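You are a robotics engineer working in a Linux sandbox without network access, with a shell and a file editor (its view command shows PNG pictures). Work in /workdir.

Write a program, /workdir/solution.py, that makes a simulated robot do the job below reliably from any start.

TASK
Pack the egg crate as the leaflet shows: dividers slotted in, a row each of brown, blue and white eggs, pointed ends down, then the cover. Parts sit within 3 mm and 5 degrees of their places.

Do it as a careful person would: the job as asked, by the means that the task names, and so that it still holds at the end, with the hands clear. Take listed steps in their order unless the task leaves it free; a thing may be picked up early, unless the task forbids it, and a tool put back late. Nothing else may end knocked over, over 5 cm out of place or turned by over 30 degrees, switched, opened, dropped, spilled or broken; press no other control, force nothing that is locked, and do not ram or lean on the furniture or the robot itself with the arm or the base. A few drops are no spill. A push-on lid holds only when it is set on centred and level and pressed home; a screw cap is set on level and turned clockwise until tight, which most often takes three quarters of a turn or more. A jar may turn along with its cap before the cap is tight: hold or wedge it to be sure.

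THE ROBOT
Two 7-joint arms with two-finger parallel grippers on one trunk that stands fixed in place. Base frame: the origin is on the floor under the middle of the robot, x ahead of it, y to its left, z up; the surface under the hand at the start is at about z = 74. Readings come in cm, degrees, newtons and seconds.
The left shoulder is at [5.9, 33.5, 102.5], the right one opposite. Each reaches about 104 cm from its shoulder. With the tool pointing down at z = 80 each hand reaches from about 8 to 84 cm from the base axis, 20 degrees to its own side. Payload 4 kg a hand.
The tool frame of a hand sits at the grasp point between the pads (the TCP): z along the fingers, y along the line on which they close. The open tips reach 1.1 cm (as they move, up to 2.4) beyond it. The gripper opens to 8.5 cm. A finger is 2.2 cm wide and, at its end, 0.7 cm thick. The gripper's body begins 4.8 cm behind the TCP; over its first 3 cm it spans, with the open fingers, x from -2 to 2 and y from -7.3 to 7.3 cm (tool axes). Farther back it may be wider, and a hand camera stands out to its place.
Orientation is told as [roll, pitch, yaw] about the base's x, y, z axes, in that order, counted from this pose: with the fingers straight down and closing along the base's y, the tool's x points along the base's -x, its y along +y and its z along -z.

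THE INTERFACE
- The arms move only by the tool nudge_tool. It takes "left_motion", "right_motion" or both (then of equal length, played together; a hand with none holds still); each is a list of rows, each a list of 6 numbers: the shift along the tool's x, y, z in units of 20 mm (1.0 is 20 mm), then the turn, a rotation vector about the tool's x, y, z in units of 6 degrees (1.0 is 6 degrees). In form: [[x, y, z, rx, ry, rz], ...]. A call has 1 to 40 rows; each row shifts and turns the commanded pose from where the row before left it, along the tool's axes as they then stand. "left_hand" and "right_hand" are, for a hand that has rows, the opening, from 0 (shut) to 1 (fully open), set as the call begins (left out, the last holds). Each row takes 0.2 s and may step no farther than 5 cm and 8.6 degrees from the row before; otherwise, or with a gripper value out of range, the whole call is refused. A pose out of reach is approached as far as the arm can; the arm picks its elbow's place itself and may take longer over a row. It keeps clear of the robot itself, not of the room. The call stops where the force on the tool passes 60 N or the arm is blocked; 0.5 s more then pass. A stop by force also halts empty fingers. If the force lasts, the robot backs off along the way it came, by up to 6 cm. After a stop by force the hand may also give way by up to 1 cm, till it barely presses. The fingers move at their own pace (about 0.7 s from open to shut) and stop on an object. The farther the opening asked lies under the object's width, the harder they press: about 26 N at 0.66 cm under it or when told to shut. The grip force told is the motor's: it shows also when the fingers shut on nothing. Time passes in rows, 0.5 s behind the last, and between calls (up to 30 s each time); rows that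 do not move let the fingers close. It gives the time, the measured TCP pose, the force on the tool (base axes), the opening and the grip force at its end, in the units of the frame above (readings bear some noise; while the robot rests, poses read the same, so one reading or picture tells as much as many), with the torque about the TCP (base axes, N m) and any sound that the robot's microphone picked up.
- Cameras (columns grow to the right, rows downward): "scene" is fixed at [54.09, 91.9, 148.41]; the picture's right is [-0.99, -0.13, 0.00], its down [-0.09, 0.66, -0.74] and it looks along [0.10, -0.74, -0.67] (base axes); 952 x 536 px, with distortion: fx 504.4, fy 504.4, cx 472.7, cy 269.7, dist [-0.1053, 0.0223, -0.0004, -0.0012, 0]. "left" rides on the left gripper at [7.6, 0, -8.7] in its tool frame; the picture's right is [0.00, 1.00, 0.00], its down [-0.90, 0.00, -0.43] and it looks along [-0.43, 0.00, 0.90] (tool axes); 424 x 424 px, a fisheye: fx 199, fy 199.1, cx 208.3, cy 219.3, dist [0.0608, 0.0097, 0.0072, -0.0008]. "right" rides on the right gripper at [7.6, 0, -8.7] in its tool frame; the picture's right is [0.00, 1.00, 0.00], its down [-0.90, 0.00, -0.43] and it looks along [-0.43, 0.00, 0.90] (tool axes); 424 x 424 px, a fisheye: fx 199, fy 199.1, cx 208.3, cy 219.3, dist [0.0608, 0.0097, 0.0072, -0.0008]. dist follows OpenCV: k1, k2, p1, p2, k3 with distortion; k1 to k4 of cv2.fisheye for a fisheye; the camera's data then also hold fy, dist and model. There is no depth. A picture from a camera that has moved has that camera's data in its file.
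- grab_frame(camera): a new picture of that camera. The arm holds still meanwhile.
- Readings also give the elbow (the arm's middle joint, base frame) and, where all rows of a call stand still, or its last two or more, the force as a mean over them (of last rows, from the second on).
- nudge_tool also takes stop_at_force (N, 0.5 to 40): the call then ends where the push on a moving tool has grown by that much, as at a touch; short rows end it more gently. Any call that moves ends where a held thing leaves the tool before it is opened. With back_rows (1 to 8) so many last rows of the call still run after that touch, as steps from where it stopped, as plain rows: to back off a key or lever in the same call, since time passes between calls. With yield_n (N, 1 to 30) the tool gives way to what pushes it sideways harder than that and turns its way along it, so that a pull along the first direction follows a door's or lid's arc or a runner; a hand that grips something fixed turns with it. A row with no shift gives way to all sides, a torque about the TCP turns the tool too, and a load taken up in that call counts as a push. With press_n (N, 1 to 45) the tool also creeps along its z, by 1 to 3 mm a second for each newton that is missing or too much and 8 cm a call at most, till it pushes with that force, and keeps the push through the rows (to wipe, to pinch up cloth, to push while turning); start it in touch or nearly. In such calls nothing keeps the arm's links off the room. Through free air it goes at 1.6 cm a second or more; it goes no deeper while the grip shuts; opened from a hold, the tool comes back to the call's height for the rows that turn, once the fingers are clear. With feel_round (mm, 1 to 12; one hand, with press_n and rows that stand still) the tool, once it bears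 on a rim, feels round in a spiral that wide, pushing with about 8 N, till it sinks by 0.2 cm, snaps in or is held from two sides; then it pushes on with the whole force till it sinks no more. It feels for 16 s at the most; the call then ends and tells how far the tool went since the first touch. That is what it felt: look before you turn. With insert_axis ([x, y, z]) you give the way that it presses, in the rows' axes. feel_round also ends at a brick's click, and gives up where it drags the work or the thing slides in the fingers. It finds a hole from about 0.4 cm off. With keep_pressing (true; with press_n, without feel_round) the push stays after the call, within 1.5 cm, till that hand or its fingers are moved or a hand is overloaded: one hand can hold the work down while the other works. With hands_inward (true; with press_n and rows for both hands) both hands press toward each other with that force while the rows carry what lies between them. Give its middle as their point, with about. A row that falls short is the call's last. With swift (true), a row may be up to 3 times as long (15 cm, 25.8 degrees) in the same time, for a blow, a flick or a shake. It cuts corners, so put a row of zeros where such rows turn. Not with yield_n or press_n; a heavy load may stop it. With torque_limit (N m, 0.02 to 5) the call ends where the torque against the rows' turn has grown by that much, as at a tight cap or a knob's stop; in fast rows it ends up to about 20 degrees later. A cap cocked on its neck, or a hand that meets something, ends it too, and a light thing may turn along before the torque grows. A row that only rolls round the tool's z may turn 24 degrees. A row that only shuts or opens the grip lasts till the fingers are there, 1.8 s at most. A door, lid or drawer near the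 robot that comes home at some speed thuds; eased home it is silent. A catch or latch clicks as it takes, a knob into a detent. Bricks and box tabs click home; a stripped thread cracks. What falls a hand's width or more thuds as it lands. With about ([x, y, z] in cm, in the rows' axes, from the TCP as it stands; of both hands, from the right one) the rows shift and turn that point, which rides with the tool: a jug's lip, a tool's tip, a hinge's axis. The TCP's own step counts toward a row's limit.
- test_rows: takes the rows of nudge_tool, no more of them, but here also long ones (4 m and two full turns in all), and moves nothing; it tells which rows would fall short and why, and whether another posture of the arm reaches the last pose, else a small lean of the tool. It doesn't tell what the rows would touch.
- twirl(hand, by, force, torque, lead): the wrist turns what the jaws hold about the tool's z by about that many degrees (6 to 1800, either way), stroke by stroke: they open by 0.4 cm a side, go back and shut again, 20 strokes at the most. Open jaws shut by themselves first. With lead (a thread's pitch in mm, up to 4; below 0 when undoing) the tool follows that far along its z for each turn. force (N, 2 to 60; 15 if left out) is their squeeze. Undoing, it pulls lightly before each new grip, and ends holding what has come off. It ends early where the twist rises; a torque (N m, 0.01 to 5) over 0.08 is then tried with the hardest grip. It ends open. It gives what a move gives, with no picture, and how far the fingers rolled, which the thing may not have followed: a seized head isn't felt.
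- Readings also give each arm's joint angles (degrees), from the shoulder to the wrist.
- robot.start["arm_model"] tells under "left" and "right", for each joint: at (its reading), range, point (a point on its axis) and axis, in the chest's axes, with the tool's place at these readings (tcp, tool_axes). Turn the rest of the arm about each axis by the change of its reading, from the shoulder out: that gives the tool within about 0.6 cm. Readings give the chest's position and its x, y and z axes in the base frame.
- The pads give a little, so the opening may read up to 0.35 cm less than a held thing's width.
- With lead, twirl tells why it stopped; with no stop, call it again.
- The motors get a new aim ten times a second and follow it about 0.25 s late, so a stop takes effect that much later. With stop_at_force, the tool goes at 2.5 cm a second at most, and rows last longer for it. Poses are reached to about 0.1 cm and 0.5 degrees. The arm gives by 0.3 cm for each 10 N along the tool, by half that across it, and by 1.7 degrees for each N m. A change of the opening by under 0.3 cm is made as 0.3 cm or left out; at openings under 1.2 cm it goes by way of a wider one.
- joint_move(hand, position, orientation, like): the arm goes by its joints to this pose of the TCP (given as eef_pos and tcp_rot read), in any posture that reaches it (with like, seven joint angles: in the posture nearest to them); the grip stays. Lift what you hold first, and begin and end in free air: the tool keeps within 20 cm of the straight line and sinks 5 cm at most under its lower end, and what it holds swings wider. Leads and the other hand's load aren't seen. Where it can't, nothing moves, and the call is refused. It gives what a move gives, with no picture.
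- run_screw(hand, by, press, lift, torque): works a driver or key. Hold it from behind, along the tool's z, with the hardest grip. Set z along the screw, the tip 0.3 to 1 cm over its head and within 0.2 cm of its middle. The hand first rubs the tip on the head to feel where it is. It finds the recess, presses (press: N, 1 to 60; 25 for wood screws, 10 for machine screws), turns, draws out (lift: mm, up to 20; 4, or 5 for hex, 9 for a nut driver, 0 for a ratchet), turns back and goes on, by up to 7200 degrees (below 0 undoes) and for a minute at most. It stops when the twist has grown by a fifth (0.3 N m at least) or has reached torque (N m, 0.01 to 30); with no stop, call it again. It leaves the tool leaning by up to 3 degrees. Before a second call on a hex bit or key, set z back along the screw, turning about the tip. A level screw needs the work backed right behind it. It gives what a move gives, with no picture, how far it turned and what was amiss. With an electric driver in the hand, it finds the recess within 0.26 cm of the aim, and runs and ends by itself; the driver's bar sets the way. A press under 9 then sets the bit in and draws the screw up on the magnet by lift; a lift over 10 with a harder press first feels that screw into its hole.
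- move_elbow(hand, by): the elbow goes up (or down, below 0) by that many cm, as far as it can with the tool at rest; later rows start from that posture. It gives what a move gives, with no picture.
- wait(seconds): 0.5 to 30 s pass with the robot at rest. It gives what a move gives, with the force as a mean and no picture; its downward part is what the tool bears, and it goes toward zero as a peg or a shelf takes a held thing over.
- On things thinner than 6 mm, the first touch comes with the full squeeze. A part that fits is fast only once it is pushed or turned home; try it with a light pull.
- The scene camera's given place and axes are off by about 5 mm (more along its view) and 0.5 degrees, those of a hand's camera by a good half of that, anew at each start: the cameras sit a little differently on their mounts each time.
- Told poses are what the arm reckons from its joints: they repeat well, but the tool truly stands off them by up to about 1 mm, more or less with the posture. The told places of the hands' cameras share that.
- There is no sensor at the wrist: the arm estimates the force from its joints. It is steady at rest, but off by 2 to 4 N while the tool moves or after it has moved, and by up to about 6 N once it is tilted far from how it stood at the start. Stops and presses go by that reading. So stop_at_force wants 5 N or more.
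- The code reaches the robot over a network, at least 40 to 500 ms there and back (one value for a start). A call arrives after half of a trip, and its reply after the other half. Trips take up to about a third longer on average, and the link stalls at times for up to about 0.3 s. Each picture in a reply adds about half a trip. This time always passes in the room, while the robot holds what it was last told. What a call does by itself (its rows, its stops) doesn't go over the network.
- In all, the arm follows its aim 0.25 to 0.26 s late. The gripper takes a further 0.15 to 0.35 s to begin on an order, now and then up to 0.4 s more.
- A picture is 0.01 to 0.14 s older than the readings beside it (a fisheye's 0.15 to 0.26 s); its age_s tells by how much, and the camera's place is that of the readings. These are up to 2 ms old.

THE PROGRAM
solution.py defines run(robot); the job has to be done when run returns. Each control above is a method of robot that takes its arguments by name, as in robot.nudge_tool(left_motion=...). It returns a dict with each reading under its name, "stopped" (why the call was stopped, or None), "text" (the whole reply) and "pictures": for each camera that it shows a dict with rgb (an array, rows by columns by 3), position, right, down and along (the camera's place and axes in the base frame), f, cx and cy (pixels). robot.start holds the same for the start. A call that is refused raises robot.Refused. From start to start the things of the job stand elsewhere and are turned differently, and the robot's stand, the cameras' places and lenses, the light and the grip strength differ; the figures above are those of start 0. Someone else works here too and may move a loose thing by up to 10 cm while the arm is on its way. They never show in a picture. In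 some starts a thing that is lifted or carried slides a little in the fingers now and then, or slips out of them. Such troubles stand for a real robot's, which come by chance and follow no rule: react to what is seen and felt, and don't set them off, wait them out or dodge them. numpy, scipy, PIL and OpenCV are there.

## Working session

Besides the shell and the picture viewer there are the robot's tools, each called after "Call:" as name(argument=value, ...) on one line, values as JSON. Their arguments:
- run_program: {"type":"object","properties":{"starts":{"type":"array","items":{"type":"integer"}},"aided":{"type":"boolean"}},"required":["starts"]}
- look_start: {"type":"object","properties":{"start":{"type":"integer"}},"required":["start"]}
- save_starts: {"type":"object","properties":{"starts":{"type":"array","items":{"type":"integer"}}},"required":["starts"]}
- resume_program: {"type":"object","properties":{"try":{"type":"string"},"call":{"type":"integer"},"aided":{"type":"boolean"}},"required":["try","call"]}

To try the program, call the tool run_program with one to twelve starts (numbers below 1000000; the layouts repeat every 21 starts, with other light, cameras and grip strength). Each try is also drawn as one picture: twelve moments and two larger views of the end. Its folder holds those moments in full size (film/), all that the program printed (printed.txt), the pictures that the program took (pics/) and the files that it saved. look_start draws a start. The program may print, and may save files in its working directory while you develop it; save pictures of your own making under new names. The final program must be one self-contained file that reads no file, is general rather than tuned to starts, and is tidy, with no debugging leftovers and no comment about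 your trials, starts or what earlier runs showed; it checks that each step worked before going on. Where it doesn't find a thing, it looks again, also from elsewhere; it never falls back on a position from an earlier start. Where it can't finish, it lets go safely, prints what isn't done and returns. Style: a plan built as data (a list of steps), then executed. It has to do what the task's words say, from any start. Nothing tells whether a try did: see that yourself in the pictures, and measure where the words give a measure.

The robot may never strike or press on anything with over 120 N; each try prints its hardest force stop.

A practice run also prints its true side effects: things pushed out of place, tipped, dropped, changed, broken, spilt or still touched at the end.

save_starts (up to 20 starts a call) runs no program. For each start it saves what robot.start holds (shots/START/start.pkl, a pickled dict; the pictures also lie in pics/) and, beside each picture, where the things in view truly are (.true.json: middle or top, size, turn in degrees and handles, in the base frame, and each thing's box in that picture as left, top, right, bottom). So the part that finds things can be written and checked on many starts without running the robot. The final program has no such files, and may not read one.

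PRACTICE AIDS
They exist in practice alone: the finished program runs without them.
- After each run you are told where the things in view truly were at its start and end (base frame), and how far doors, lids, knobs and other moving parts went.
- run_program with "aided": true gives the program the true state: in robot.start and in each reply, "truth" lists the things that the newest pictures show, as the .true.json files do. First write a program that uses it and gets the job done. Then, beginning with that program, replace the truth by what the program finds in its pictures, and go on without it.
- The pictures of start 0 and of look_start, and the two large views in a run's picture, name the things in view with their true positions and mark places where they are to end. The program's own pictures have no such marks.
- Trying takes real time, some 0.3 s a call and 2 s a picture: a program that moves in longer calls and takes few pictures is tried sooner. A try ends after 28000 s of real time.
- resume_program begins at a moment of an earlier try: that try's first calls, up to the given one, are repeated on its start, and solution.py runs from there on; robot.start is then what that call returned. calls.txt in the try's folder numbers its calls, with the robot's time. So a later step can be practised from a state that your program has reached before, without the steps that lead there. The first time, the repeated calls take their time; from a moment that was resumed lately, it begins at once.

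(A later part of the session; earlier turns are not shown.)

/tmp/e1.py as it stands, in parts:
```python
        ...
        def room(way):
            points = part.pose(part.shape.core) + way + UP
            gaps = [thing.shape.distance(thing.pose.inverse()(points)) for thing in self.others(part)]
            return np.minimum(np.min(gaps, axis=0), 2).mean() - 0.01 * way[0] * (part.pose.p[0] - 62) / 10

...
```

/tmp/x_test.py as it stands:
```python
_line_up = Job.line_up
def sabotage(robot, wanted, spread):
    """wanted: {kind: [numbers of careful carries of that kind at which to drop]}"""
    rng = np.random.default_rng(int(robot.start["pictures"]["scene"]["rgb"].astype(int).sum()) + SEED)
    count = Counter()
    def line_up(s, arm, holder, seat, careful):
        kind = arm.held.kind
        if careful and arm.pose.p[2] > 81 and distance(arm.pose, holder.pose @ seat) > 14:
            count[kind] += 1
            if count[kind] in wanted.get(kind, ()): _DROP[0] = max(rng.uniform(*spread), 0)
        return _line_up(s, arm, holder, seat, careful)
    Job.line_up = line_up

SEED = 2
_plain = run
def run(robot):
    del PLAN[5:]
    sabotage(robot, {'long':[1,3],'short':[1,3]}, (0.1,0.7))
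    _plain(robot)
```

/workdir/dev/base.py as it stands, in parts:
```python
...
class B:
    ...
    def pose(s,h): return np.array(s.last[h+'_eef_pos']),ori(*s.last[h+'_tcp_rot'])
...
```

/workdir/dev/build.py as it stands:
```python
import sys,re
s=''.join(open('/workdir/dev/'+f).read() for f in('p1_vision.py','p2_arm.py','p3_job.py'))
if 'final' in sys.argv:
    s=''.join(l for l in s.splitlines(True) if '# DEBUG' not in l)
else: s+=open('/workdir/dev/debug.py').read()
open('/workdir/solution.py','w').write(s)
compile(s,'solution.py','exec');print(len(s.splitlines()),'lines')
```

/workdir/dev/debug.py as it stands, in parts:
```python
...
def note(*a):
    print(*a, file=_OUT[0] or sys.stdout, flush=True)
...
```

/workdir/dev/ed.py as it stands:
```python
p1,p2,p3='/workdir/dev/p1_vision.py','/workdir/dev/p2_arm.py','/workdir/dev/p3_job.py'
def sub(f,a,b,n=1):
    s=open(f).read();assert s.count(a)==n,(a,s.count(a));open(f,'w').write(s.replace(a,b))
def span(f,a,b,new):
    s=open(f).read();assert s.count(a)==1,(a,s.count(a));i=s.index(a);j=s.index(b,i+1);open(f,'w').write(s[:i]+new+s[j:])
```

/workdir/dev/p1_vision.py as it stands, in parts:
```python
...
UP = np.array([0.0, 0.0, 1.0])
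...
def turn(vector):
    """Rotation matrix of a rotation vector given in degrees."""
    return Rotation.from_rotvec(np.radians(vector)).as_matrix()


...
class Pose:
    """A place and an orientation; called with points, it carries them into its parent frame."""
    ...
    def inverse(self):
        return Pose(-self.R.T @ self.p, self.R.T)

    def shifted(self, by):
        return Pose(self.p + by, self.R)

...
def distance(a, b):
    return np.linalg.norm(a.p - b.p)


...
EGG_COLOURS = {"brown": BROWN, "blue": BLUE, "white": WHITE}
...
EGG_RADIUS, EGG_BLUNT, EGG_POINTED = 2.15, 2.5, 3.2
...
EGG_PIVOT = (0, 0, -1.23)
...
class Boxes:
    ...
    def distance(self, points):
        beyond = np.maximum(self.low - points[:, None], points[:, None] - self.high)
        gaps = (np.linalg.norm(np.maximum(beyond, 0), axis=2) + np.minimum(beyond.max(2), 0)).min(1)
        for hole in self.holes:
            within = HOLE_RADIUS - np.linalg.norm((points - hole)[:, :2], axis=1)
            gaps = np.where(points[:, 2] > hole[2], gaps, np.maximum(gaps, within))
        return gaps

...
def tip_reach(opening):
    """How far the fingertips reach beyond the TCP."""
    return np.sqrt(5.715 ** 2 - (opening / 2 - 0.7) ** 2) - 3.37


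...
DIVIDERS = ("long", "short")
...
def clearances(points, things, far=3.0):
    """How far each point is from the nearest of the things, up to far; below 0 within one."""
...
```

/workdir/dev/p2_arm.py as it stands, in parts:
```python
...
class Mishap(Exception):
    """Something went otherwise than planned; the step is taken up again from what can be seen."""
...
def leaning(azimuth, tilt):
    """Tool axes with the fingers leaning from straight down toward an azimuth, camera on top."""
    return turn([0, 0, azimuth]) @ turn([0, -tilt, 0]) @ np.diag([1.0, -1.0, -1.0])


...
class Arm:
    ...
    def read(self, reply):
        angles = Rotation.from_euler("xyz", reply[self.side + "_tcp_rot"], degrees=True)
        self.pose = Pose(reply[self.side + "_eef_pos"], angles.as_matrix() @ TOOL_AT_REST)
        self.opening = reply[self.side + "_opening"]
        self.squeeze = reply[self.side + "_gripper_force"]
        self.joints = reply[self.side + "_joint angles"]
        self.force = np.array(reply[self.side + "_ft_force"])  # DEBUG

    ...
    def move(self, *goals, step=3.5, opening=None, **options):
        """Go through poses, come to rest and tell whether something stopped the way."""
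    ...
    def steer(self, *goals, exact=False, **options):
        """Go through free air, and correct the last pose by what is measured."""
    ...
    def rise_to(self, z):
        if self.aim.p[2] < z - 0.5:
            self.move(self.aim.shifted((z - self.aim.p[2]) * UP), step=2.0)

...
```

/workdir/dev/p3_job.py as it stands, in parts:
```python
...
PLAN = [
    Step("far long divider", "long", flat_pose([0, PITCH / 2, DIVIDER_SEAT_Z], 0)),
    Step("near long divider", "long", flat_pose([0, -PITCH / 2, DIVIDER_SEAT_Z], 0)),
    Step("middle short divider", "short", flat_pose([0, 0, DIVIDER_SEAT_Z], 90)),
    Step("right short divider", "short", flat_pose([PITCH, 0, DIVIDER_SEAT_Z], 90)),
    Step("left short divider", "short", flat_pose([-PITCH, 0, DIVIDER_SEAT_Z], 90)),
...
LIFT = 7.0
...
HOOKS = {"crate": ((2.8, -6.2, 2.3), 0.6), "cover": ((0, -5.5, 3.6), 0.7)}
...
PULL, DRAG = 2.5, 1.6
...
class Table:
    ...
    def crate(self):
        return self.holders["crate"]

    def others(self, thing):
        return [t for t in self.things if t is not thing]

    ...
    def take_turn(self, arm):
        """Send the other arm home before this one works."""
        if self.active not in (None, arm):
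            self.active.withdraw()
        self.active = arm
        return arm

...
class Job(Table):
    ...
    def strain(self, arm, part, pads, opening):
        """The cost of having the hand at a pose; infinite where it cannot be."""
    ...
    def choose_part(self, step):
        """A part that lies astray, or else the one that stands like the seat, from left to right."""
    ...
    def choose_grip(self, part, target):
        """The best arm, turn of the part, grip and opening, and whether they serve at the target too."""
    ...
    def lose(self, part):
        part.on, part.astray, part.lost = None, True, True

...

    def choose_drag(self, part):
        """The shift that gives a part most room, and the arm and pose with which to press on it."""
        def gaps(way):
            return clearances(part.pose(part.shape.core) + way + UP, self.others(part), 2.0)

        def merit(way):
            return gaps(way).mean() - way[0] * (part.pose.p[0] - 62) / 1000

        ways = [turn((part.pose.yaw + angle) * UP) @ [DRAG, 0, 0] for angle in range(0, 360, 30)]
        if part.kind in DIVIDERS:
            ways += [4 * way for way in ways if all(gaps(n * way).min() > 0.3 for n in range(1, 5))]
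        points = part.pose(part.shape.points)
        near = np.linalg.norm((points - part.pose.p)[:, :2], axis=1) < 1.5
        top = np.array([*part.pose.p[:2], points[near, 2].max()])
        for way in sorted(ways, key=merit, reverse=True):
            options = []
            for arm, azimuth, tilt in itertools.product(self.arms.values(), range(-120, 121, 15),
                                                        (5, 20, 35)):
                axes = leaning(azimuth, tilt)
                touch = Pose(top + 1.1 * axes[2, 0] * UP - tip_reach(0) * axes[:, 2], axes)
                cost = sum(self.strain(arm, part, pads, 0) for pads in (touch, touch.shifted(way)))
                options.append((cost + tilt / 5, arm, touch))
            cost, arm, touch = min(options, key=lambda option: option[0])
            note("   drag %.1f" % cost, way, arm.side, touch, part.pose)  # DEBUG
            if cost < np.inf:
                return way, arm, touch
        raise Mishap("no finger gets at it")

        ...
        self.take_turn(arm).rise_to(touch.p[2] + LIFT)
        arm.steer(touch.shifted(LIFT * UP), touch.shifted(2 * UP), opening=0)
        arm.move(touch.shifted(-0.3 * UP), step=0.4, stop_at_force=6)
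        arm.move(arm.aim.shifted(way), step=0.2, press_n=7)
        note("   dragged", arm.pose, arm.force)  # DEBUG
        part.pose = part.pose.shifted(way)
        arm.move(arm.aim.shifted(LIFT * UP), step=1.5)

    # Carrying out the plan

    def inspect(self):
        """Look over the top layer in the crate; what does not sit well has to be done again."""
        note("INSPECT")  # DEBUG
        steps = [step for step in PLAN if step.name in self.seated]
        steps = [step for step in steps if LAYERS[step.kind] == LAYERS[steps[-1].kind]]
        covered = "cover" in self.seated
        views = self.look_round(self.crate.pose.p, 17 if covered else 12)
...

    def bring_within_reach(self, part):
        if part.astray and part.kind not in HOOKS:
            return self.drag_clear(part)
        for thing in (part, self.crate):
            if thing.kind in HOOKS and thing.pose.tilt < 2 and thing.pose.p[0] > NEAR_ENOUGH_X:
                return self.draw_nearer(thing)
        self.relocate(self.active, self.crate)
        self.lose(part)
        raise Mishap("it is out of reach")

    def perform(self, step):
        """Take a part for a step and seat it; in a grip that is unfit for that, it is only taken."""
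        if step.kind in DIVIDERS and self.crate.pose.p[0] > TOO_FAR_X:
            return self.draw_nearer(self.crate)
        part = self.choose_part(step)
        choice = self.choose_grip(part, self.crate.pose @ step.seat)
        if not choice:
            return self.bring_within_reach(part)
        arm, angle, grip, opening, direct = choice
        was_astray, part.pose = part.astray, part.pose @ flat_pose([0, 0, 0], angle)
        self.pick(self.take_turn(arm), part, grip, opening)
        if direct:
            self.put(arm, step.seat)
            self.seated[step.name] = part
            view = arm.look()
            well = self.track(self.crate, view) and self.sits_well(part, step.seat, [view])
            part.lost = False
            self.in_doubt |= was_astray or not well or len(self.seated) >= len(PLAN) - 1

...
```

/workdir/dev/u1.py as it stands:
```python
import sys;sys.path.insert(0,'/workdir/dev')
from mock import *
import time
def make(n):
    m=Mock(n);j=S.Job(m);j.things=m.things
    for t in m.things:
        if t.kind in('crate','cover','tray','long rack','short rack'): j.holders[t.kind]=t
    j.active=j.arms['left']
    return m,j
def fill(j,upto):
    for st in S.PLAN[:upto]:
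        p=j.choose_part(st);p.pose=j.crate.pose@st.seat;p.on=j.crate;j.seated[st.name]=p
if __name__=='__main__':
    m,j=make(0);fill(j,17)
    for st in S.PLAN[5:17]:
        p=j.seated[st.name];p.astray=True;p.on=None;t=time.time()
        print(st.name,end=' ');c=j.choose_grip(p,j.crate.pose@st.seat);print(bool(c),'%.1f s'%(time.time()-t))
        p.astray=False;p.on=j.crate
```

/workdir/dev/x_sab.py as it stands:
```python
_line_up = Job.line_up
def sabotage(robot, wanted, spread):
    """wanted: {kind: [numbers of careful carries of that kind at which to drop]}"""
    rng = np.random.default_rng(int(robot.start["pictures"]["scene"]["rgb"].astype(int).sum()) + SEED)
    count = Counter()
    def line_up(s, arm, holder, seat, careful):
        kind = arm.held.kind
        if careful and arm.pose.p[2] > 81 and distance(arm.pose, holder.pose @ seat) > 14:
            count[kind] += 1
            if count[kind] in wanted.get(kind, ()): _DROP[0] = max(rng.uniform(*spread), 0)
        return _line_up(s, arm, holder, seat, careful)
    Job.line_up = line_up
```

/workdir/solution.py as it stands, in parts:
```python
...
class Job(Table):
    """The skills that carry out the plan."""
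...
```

```bash
cd /workdir; python3 - <<'E'
import glob,re,collections,numpy as np
for pre in ['017','018','019','020','021','022','023','024','025']:
    t=[];bad=0;drag=0;n=0
    for f in glob.glob('runs/%s_*/notes.txt'%pre):
        s=open(f).read();n+=1
        t+=[float(x) for x in re.findall(r'sits (?:brown|blue|white) t([\d.]+)',s)]
        bad+=s.count('does not sit well');drag+=s.count('dragged')
    t=np.array(t)
    if len(t): print(pre,n,len(t),'pct50/90/99',np.percentile(t,[50,90,99]).round(1),'>=3.4:',(t>=3.4).sum(),np.sort(t[t>=3.4])[:12],'not well',bad,'drags',drag)
E
grep -h -B14 -A6 "does not sit well" runs/019_*/notes.txt | grep -E "sits|PRINT|option|STEP" | cut -c1-150 | head -40
```

```text
018 6 209 pct50/90/99 [1.  1.9 5.8] >=3.4: 10 [3.4 3.6 3.8 4.  4.8 5.3 5.7 5.8 6.1 6.8] not well 6 drags 0
019 12 353 pct50/90/99 [1. 2. 5.] >=3.4: 10 [3.4 3.5 3.6 3.8 3.9 5.  5.1 7.3 9.  9.6] not well 4 drags 0
022 2 93 pct50/90/99 [ 1.4 16.9 32.3] >=3.4: 19 [ 3.5  3.7  4.1  8.1  8.5  9.   9.1 10.8 15.9 17.2 17.8 19.4] not well 10 drags 12
024 4 172 pct50/90/99 [1.  2.6 5.5] >=3.4: 9 [3.4 3.7 3.9 3.9 4.  4.  5.5 5.6 6.1] not well 4 drags 0
025 3 37 pct50/90/99 [0.8 2.7 3.4] >=3.4: 1 [3.5] not well 1 drags 0
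STEP blue egg 1
   sits brown t1.6 0.90/230 0.62
   sits brown t2.1 0.89/214 0.60
   sits brown t1.7 0.88/232 0.58
   sits brown t2.7 0.89/224 0.56
   sits blue t0.8 0.91/246 0.57
   sits blue t1.5 0.84/239 0.52
   sits blue t7.3 0.96/246 0.62
PRINT blue egg 2: it does not sit well
STEP blue egg 2
   option 10.19 left turn 45 grip 0.7 <-0.62 0.00 1.44 y0.0 t140.0> (4.85, True) <73.10 21.13 79.42 y-46.2 t146.7>
   sits brown t1.6 0.90/230 0.59
   sits brown t1.8 0.86/211 0.55
   sits brown t1.9 0.91/232 0.56
   sits brown t2.9 0.83/223 0.51
   sits blue t1.4 0.91/247 0.56
   sits blue t1.7 0.88/239 0.53
   sits blue t0.9 0.97/246 0.60
   sits blue t0.8 0.97/232 0.58
   sits white t1.0 0.97/196 0.62
   sits white t5.0 0.96/163 0.59
PRINT white egg 1: it does not sit well
STEP white egg 1
   option 6.41 left turn 45 grip 0.0 <-0.50 0.00 1.49 y0.0 t145.0> (5.5, True) <67.77 26.99 79.45 y-47.8 t149.9>
   sits white t3.9 1.00/64 0.80
STEP white egg 3
   sits brown t1.4 0.89/230 0.59
   sits brown t1.0 0.83/208 0.55
   sits brown t1.9 0.91/232 0.57
   sits brown t3.5 0.84/223 0.53
PRINT brown egg 4: it does not sit well
   sits blue t1.5 0.89/247 0.60
   sits blue t1.2 0.85/239 0.51
   sits blue t1.0 0.94/246 0.61
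   sits blue t0.7 0.94/231 0.58
   sits white t0.7 0.97/193 0.65
   sits white t1.0 0.94/161 0.60
   sits brown t1.8 0.85/230 0.53
   sits brown t2.1 0.80/221 0.48
   sits brown t1.4 0.86/233 0.54
```

```bash
cd /workdir; cat dev/u10.py | head -40
```

```text
from u1 import *
S.note=lambda *a:None
low=[]
for n in range(21):
    m,j=make(n)
    for st in S.PLAN:
        p=j.choose_part(st);arm,angle,grip,opening,direct=j.choose_grip(p,j.crate.pose@st.seat)
        p.pose=p.pose@S.flat_pose([0,0,0],angle);pads=p.pose@grip.pose;g0=S.least_gap(pads(S.hand_points(opening)),j.others(p))
        c,pose=j.stance(arm,p,j.crate.pose@st.seat,grip,pads.yaw)
        g1=S.least_gap((pose@grip.pose)(S.hand_points(grip.width+S.HANDLING[p.kind].loose)),j.others(p))
        if g0<0.15 or g1<0.05: print(n,st.name,arm.side,'grip',grip.cost,'gaps %.2f %.2f'%(g0,g1),pads,pose@grip.pose,'spare %.1f %.1f'%(arm.spare_reach(pads),arm.spare_reach(pose@grip.pose)))
        j.active=arm;p.pose=j.crate.pose@st.seat;p.on=j.crate;j.seated[st.name]=p
```

```bash
cd /workdir/dev; cat > u12.py <<'E'
from u1 import *
S.note=lambda *a:None
rng=np.random.default_rng(0)
for n in (0,2,4,5,7,11,12,15):
    m,j=make(n);j.active=j.arms['left']
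    for st in S.PLAN[:-1]:
        p=j.choose_part(st);p.pose=j.crate.pose@st.seat;p.on=j.crate;j.seated[st.name]=p
    out=[]
    for st in S.PLAN[5:-1]:
        p=j.seated[st.name];seat=p.pose;a=rng.uniform(0,6.28);lean=rng.uniform(3.5,9)
        piv=S.Pose(S.EGG_PIVOT);p.pose=seat@piv@S.Pose(R=S.turn([lean*np.cos(a),lean*np.sin(a),0]))@piv.inverse()
        p.on=None;p.astray=True
        c=j.choose_grip(p,seat)
        out.append('none' if not c else '%s%.0f%s'%(c[0].side[0],c[2].cost,'' if c[4] else '*'))
        p.pose=seat;p.on=j.crate;p.astray=False
    print(n,j.crate.pose,out,flush=True)
E
timeout 560 python3 u12.py 2>&1 | tail -12
```

```text
0 <71.18 13.35 74.00 y-99.2 t0.0> ['l4', 'l10', 'none', 'r1', 'r8', 'l10', 'l10', 'l8', 'l10', 'l8', 'l10', 'r8']
2 <69.31 13.49 74.00 y-83.7 t0.0> ['l1', 'none', 'r8', 'r8', 'l10', 'r8', 'none', 'l10', 'l10', 'l0', 'l10', 'r1']
4 <72.72 14.56 74.00 y-80.5 t0.0> ['l10*', 'l1', 'l10', 'l1', 'l8', 'r8', 'l10', 'l10', 'l8', 'l10', 'l4', 'r8']
5 <72.03 16.04 74.00 y-89.7 t0.0> ['l8', 'l8', 'l8', 'l10', 'none', 'r8', 'l10', 'l8', 'l10', 'l1', 'l8', 'l10']
7 <71.13 16.49 74.00 y-84.5 t0.0> ['l10*', 'l10', 'l8', 'l10', 'none', 'l10', 'none', 'l1', 'l10', 'l1', 'l1', 'r8']
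11 <68.64 14.50 74.00 y-88.0 t0.0> ['l10', 'none', 'l10', 'l10', 'l10', 'l10', 'l10', 'l8', 'l10', 'l1', 'r8', 'r8']
12 <69.25 16.73 74.00 y-96.2 t0.0> ['l8', 'l10', 'l8', 'l10', 'l10', 'r8', 'l10', 'l1', 'l10', 'l8', 'r8', 'l8']
15 <71.46 16.08 74.00 y-93.1 t0.0> ['l10', 'l8', 'l10', 'l10', 'l10', 'l10', 'l10', 'l10', 'r8', 'l8', 'r8', 'r1']
```

```bash
cd /workdir/dev; cat mk.py; cat x_steps.py; cat sab.py | head -40; python3 - <<'E'
from ed import *
span(p3,'    def choose_drag(self, part):','    # Carrying out the plan','''    def choose_drag(self, part, ways):
        """The first of some shifts that a finger can give a part, and the arm and pose to press it with."""
        points = part.pose(part.shape.points)
        near = np.linalg.norm((points - part.pose.p)[:, :2], axis=1) < 1.5
        top = np.array([*part.pose.p[:2], points[near, 2].max()])
        for way in ways:
            options = []
            for arm, azimuth, tilt in itertools.product(self.arms.values(), range(-120, 121, 15),
                                                        (5, 20, 35)):
                axes = leaning(azimuth, tilt)
                touch = Pose(top + 1.1 * axes[2, 0] * UP - tip_reach(0) * axes[:, 2], axes)
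                cost = sum(self.strain(arm, part, pads, 0) for pads in (touch, touch.shifted(way)))
                options.append((cost + tilt / 5, arm, touch))
            cost, arm, touch = min(options, key=lambda option: option[0])
            note("   drag %.1f" % cost, way, arm.side, touch, part.pose)  # DEBUG
            if cost < np.inf:
                return way, arm, touch
        raise Mishap("no finger gets at it")

    def drag(self, part, ways):
        """Press the shut fingers lightly on a part that no grip gets at, and shift its top."""
        self.lose(part)
        way, arm, touch = self.choose_drag(part, ways)
        self.take_turn(arm).rise_to(touch.p[2] + LIFT)
        arm.steer(touch.shifted(LIFT * UP), touch.shifted(2 * UP), opening=0)
        arm.move(touch.shifted(-0.3 * UP), step=0.4, stop_at_force=6)
        arm.move(arm.aim.shifted(way), step=0.2, press_n=7)
        note("   dragged", arm.pose, arm.force)  # DEBUG
        part.pose = part.pose.shifted(way)
        arm.move(arm.aim.shifted(LIFT * UP), step=1.5)

    def drag_clear(self, part):
        """Drag a part to where it has more room."""
        def gaps(way):
            return clearances(part.pose(part.shape.core) + way + UP, self.others(part), 2.0)

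        def merit(way):
            return gaps(way).mean() - way[0] * (part.pose.p[0] - 62) / 1000

        ways = [turn((part.pose.yaw + angle) * UP) @ [DRAG, 0, 0] for angle in range(0, 360, 30)]
        if part.kind in DIVIDERS:
            ways += [4 * way for way in ways if all(gaps(n * way).min() > 0.3 for n in range(1, 5))]
        self.drag(part, sorted(ways, key=merit, reverse=True))

    def straighten(self, egg, step):
        """Rock an egg upright in its seat of the crate."""
        self.drag(egg, [egg.pose.R[:, 2] * (1, 1, 0) * (EGG_PIVOT[2] - EGG_BLUNT)])
        egg.on, egg.pose, egg.astray, egg.lost = self.crate, self.crate.pose @ step.seat, False, False
        self.seated[step.name], self.in_doubt = egg, True

''')
sub(p3,'''    def bring_within_reach(self, part):
        if part.astray and part.kind not in HOOKS:
''','''    def do_without_grip(self, part, step):
        """Shift a part that no hand can take and seat, or the crate if that is out of reach."""
        in_its_seat = distance(part.pose, self.crate.pose @ step.seat) < 0.6 and part.pose.tilt < 20
        if part.kind in EGG_COLOURS and in_its_seat:
            return self.straighten(part, step)
        if part.astray and part.kind not in HOOKS:
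''')
sub(p3,'self.bring_within_reach(part)','self.do_without_grip(part, step)')
E
grep -n "lean\|tilt" /workdir/runs/019_*/notes.txt | grep -c . ; grep -n "does not sit well" /workdir/runs/019_*/notes.txt
```

```text
"""build a test program: mk.py file (file defines run)"""
import sys
s=''.join(open('/workdir/dev/'+f).read() for f in('p1_vision.py','p2_arm.py','p3_job.py'))+'\n'+open(sys.argv[1]).read()+open('/workdir/dev/debug.py').read()
open('/workdir/solution.py','w').write(s);compile(s,'solution.py','exec')
def run(robot):
    job = Job(robot); job.survey()
    arm = job.arms["left"]
    base = Pose(job.crate.pose.p + (-3, 0, 8), leaning(-20, 35))
    arm.steer(base)
    ref = None
    seq = [base.shifted(np.array([0.025, 0.015, -0.01]) * i) for i in range(12)]
    seq += [Pose(seq[-1].p, leaning(-20 + 0.07 * i, 35 + 0.12 * i)) for i in range(1, 10)]
    seq += [seq[-1]] * 3
    for goal in seq:
        arm.move(goal)
        v = arm.look()
        told = np.array(v.picture["position"]) - v.told.p
        v.told = Pose(goal(CAMERA_ON_TOOL), goal.R @ (ref if ref is not None else goal.R.T @ v.told.R)); v.set_error(arm.camera.error)
        if ref is None: ref = goal.R.T @ v.told.R
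        twin = Thing("crate", job.crate.pose)
        fit([twin], [v], [], range(6), (3, 2, 2, 2))
        seen = job.crate.pose @ twin.pose.inverse() @ goal
        note("X", goal.p, "read", arm.pose.p - goal.p, turn_of(arm.pose.R @ goal.R.T), "seen", seen.p - goal.p, turn_of(seen.R @ goal.R.T), "told", told)
"""sab.py SEED 'a:b (steps deleted)' 'wanted dict' 'lo,hi' -> solution.py with practice drops"""
import sys,subprocess
s=open('/workdir/dev/x_sab.py').read()+'''
SEED = %s
_plain = run
def run(robot):
    del PLAN[%s]
    sabotage(robot, %s, (%s))
    _plain(robot)
'''%tuple(sys.argv[1:5])
open('/tmp/x_test.py','w').write(s);subprocess.run(['python3','/workdir/dev/mk.py','/tmp/x_test.py'])
144
/workdir/runs/019_start106/notes.txt:350:PRINT blue egg 2: it does not sit well
/workdir/runs/019_start106/notes.txt:453:PRINT white egg 1: it does not sit well
/workdir/runs/019_start106/notes.txt:481:PRINT brown egg 4: it does not sit well
/workdir/runs/019_start114/notes.txt:395:PRINT white egg 1: it does not sit well
```

```bash
cd /workdir/dev; cat > x_lean.py <<'E'
_plain = run
def run(robot):
    del PLAN[11:]; del PLAN[:5]
    rng = np.random.default_rng(int(robot.start["left_eef_pos"][0] * 100))
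    put, choose = Job.put, Job.choose_grip
    def lean_put(s, arm, seat):
        a, lean = rng.uniform(0, 6.28), rng.uniform(5, 10)
        piv = Pose(EGG_PIVOT); tilt = piv @ Pose(R=turn([lean * np.cos(a), lean * np.sin(a), 0])) @ piv.inverse()
        line = s.line_up
        s.line_up = lambda *a, **k: line(*a, **k) @ tilt
        try: put(s, arm, seat)
        finally: del s.line_up
    def no_grip(s, part, target):
        return () if distance(part.pose, target) < 0.6 and part.pose.tilt < 20 else choose(s, part, target)
    Job.put, Job.choose_grip = lean_put, no_grip
    _plain(robot)
E
python3 mk.py x_lean.py; grep -c . ../solution.py
```

```text
1656
```

Call:
run_program(starts=[2,7])

```text
start 2: the program ran to its end; ended at 567 s after 274 calls; force stops 0; side effects: none; picture: runs/028_start2/film.png
truly, at the start (base frame, cm): egg crate middle [68.5, 13.3, 75.7], turned -90.0 degrees; long divider middle [48.7, 31.8, 75.7], turned -67.0 degrees; long divider middle [51.8, 33.1, 75.7], turned -67.0 degrees; short divider middle [45.5, -9.0, 75.7], turned -93.0 degrees; short divider middle [48.9, -9.2, 75.7], turned -93.0 degrees; short divider middle [52.3, -9.4, 75.7], turned -93.0 degrees; white egg middle [70.3, -28.6, 77.4], turned -92.0 degrees; white egg middle [64.7, -9.1, 77.4], turned -92.0 degrees; white egg middle [77.0, -22.4, 77.4], turned -92.0 degrees; white egg middle [70.8, -15.8, 77.4], turned -92.0 degrees; blue egg middle [64.2, -21.9, 77.4], turned -92.0 degrees; blue egg middle [76.7, -28.8, 77.4], turned -92.0 degrees; blue egg middle [71.1, -9.4, 77.4], turned -92.0 degrees; blue egg middle [77.2, -16.0, 77.4], turned -92.0 degrees; brown egg middle [70.6, -22.2, 77.4], turned -92.0 degrees; brown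 egg middle [64.4, -15.5, 77.4], turned -92.0 degrees
truly, at the end (base frame, cm): egg crate middle [68.6, 13.3, 75.7], turned -90.0 degrees; long divider middle [48.7, 31.8, 75.7], turned -67.0 degrees; long divider middle [51.8, 33.1, 75.7], turned -67.0 degrees; short divider middle [45.5, -9.0, 75.7], turned -93.0 degrees; short divider middle [48.9, -9.2, 75.7], turned -93.0 degrees; short divider middle [52.3, -9.4, 75.7], turned -93.0 degrees; white egg middle [70.3, -28.5, 77.4], turned -92.0 degrees; white egg middle [64.7, -9.1, 77.4], turned -92.0 degrees; white egg middle [77.0, -22.4, 77.4], turned -92.0 degrees; white egg middle [70.9, -15.8, 77.4], turned -92.0 degrees; blue egg middle [64.2, -21.9, 77.4], turned -92.0 degrees; blue egg middle [76.7, -28.8, 77.4], turned -92.0 degrees; blue egg middle [68.6, 10.5, 77.4], turned -89.0 degrees; blue egg middle [68.6, 4.9, 77.4], turned -11.0 degrees; brown egg middle [74.2, 10.5, 77.4], turned -92.0 degrees; brown egg middle [74.1, 16.1, 77.4], turned -45.0 degrees

start 7: the program ran to its end; ended at 392 s after 243 calls; force stops 0; side effects: none; picture: runs/028_start7/film.png
truly, at the start (base frame, cm): egg crate middle [71.7, 14.3, 75.7], turned -98.0 degrees; long divider middle [48.6, 38.2, 75.7], turned -104.0 degrees; long divider middle [51.9, 37.4, 75.7], turned -104.0 degrees; short divider middle [47.9, 5.2, 75.7], turned -82.0 degrees; short divider middle [51.3, 5.6, 75.7], turned -82.0 degrees; short divider middle [54.7, 6.1, 75.7], turned -82.0 degrees; white egg middle [68.3, -28.2, 77.4], turned -93.0 degrees; white egg middle [62.9, -8.7, 77.4], turned -93.0 degrees; white egg middle [75.0, -22.1, 77.4], turned -93.0 degrees; white egg middle [69.0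, -15.4, 77.4], turned -93.0 degrees; blue egg middle [62.2, -21.5, 77.4], turned -93.0 degrees; blue egg middle [74.7, -28.5, 77.4], turned -93.0 degrees; blue egg middle [69.3, -9.0, 77.4], turned -93.0 degrees; blue egg middle [75.3, -15.7, 77.4], turned -93.0 degrees; brown egg middle [68.6, -21.8, 77.4], turned -93.0 degrees; brown egg middle [62.6, -15.1, 77.4], turned -93.0 degrees
truly, at the end (base frame, cm): egg crate middle [71.8, 14.2, 75.7], turned -98.0 degrees; long divider middle [48.6, 38.2, 75.7], turned -104.0 degrees; long divider middle [51.9, 37.4, 75.7], turned -104.0 degrees; short divider middle [47.9, 5.2, 75.7], turned -82.0 degrees; short divider middle [51.3, 5.6, 75.7], turned -82.0 degrees; short divider middle [54.7, 6.1, 75.7], turned -82.0 degrees; white egg middle [68.3, -28.2, 77.4], turned -93.0 degrees; white egg middle [62.9, -8.7, 77.4], turned -93.0 degrees; white egg middle [75.0, -22.1, 77.4], turned -93.0 degrees; white egg middle [69.0, -15.4, 77.4], turned -93.0 degrees; blue egg middle [62.2, -21.4, 77.4], turned -93.0 degrees; blue egg middle [74.7, -28.5, 77.4], turned -93.0 degrees; blue egg middle [71.4, 11.4, 77.4], turned -87.0 degrees; blue egg middle [70.6, 5.9, 77.4], turned -19.0 degrees; brown egg middle [76.9, 10.7, 77.4], turned -97.0 degrees; brown egg middle [77.7, 16.2, 77.4], turned -42.0 degrees
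```

```bash
cd /workdir; for r in 028_start2 028_start7; do echo == $r; grep -E "sits|PRINT|drag|INSPECT|!!" runs/$r/notes.txt | cut -c1-130 | awk '/sits/{printf "%s ", $3; next} {print ""; printf "%s", $0}' | tail -42; echo; done
```

```text
== 028_start2
t3.9 
INSPECTt3.7 
PRINT brown egg 2: it does not sit well
   drag 1.0 [ 0.08  0.23 -0.  ] left <73.90 16.11 82.67 y-15.0 t175.0> <74.09 16.06 77.78 y-89.5 t3.7>
   dragged <74.15 16.26 82.60 y-15.0 t174.6> [-1.1 -0.3  6.1]
INSPECTt2.0 t5.2 
INSPECTt2.1 t5.1 
PRINT brown egg 1: it does not sit well
   drag 1.1 [ 0.19  0.27 -0.  ] left <73.83 21.69 82.67 y-15.0 t175.0> <74.03 21.63 77.78 y-89.5 t5.1>
   dragged <74.14 21.94 82.55 y-15.3 t174.4> [-1.   0.3  8.5]
INSPECTt2.0 t0.8 t5.5 
INSPECTt2.0 t2.1 t4.2 
PRINT brown egg 3: it does not sit well
   drag 1.4 [ 0.22  0.17 -0.  ] left <73.91 10.52 82.67 y-15.0 t175.0> <74.10 10.47 77.78 y-89.5 t4.2>
   dragged <74.30 10.56 82.62 y-15.2 t174.6> [-0.3 -0.8  7.3]
INSPECTt1.9 t1.3 t3.2 t6.4 
INSPECT
   !! joint move from [16.3, 9.6, 47.5, 118.7, 146.4, -36.8, -126.5]
   !! joint move to [-66.3, 13.6, -49.9, 115.8, 4.8, 31.5, 15.8]t1.7 t0.7 t3.2 t5.2 
PRINT brown egg 4: it does not sit well
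   drag 4.0 [ 0.19 -0.28 -0.  ] right <73.48 4.64 82.82 y30.0 t160.0> <74.17 5.03 77.78 y-89.6 t5.2>
   dragged <73.77 4.53 82.75 y30.2 t159.7> [-3.5  1.   6.7]
INSPECTt1.7 t0.8 t2.8 t2.0 t9.5 
INSPECTt1.7 t0.9 t2.1 t2.0 t9.3 
PRINT blue egg 3: it does not sit well
   drag 1.1 [ 0.38  0.47 -0.  ] left <68.26 10.41 82.65 y-15.0 t175.0> <68.45 10.36 77.77 y-89.1 t9.3>
   dragged <68.74 10.89 82.64 y-14.9 t174.6> [-1.4 -0.9  7.6]
INSPECTt1.3 t0.3 t1.9 t1.9 t0.5 t5.4 
INSPECTt1.9 t1.3 t1.6 t1.6 t0.0 t4.2 
PRINT blue egg 4: it does not sit well
   drag 1.1 [ 0.26 -0.09 -0.  ] left <68.38 5.02 82.67 y-30.0 t175.0> <68.55 4.92 77.78 y-89.5 t4.2>
   dragged <68.74 4.93 82.58 y-30.2 t174.9> [0.  0.5 4.8]
INSPECTt1.3 t0.3 t1.2 t2.1 t0.2 t1.9 
PRINT The crate is packed.
== 028_start7
t1.6 t1.2 t5.0 
INSPECTt0.2 t0.5 t4.5 
PRINT brown egg 3: it does not sit well
   drag 4.1 [ 0.12 -0.27 -0.  ] left <76.00 10.92 82.81 y-15.0 t160.0> <76.76 10.72 77.78 y-98.3 t4.5>
   dragged <76.25 10.60 82.62 y-15.1 t159.7> [-2.5 -0.1  3.1]
INSPECTt0.5 t0.9 t2.9 t4.8 
INSPECTt0.2 t0.4 t0.9 t4.8 
PRINT brown egg 4: it does not sit well
   drag 4.0 [-0.09  0.3  -0.  ] right <75.32 4.50 82.81 y30.0 t160.0> <76.00 4.89 77.78 y-98.5 t4.8>
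   dragged <75.40 5.05 82.55 y29.7 t159.7> [-1.3 -1.5  7.6]
INSPECTt0.7 t1.6 t0.7 t3.0 t8.6 
INSPECTt0.9 t1.4 t0.6 t2.4 t8.4 
PRINT blue egg 3: it does not sit well
   drag 1.1 [-0.29  0.46 -0.  ] left <71.16 11.27 82.65 y-15.0 t175.0> <71.35 11.21 77.77 y-98.6 t8.4>
   dragged <70.99 11.55 82.50 y-14.8 t174.7> [-1.4 -3.   5.5]
INSPECTt0.7 t1.5 t0.9 t1.3 t1.5 t4.5 
INSPECTt1.0 t1.0 t1.1 t1.3 t1.5 t4.4 
PRINT blue egg 4: it does not sit well
   drag 1.1 [ 0.11  0.26 -0.  ] left <70.24 5.85 82.66 y-30.0 t175.0> <70.41 5.75 77.78 y-98.2 t4.4>
   dragged <70.56 5.95 82.51 y-29.9 t174.8> [-1.3 -1.5  6.4]
INSPECTt0.8 t1.1 t1.0 t1.1 t0.8 t4.4 
PRINT blue egg 4: it does not sit well
   drag 1.1 [-0.27 -0.08 -0.  ] left <70.38 5.97 82.66 y-30.0 t175.0> <70.55 5.87 77.78 y-98.2 t4.4>
   dragged <70.24 5.87 82.50 y-30.0 t174.7> [-0.2 -0.2  5.6]
INSPECTt0.9 t0.5 t0.8 t0.7 t1.1 t0.8 
PRINT The crate is packed.
```

```bash
cd /workdir; python3 dev/build.py final; python3 dev/lint.py | grep -v _SIDE; python3 dev/build.py; cat dev/sum.py
```

```text
1835 lines
unused const _
outline unused {'eye'}
[]
1920 lines
"""sum.py PREFIX: prints, stops, and true tilts / seat errors at the last time each part was seen"""
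import sys,glob,re,pickle,numpy as np
for d in sorted(glob.glob('/workdir/runs/%s_*'%sys.argv[1]),key=lambda s:int(s.split('start')[-1].split('_')[0]) if 'start' in s else 0):
    try: L=open(d+'/notes.txt').read().split('\n')
    except Exception: print(d,'no notes');continue
    print('==',d.split('/')[-1],'inspections',sum('INSPECT' in l for l in L))
    last=None;n=0
    for l in L:
        if l.startswith(('PRINT','Traceback')) or '!!' in l or 'Error' in l:
            if l==last: continue
            print('  ',l.strip()[:150]);last=l
    f=lambda pat:np.array([float(x) for l in L for x in re.findall(pat,l)])
    for name,pat in(('div',r'sits (?:long|short) (-?[\d.]+)'),('egg1',r'sits \w+ t([\d.]+) [\d.]+/\d\d '),('egg4',r'sits \w+ t([\d.]+) [\d.]+/\d\d\d '),('tray',r'^   tilt ([\d.]+)')):
        v=f(pat)
        if len(v): print('   %s n%d %.2f..%.2f'%(name,len(v),v.min(),v.max()),end='')
    print('  ',[l.strip()[11:] for l in L if 'sits cover' in l])
```

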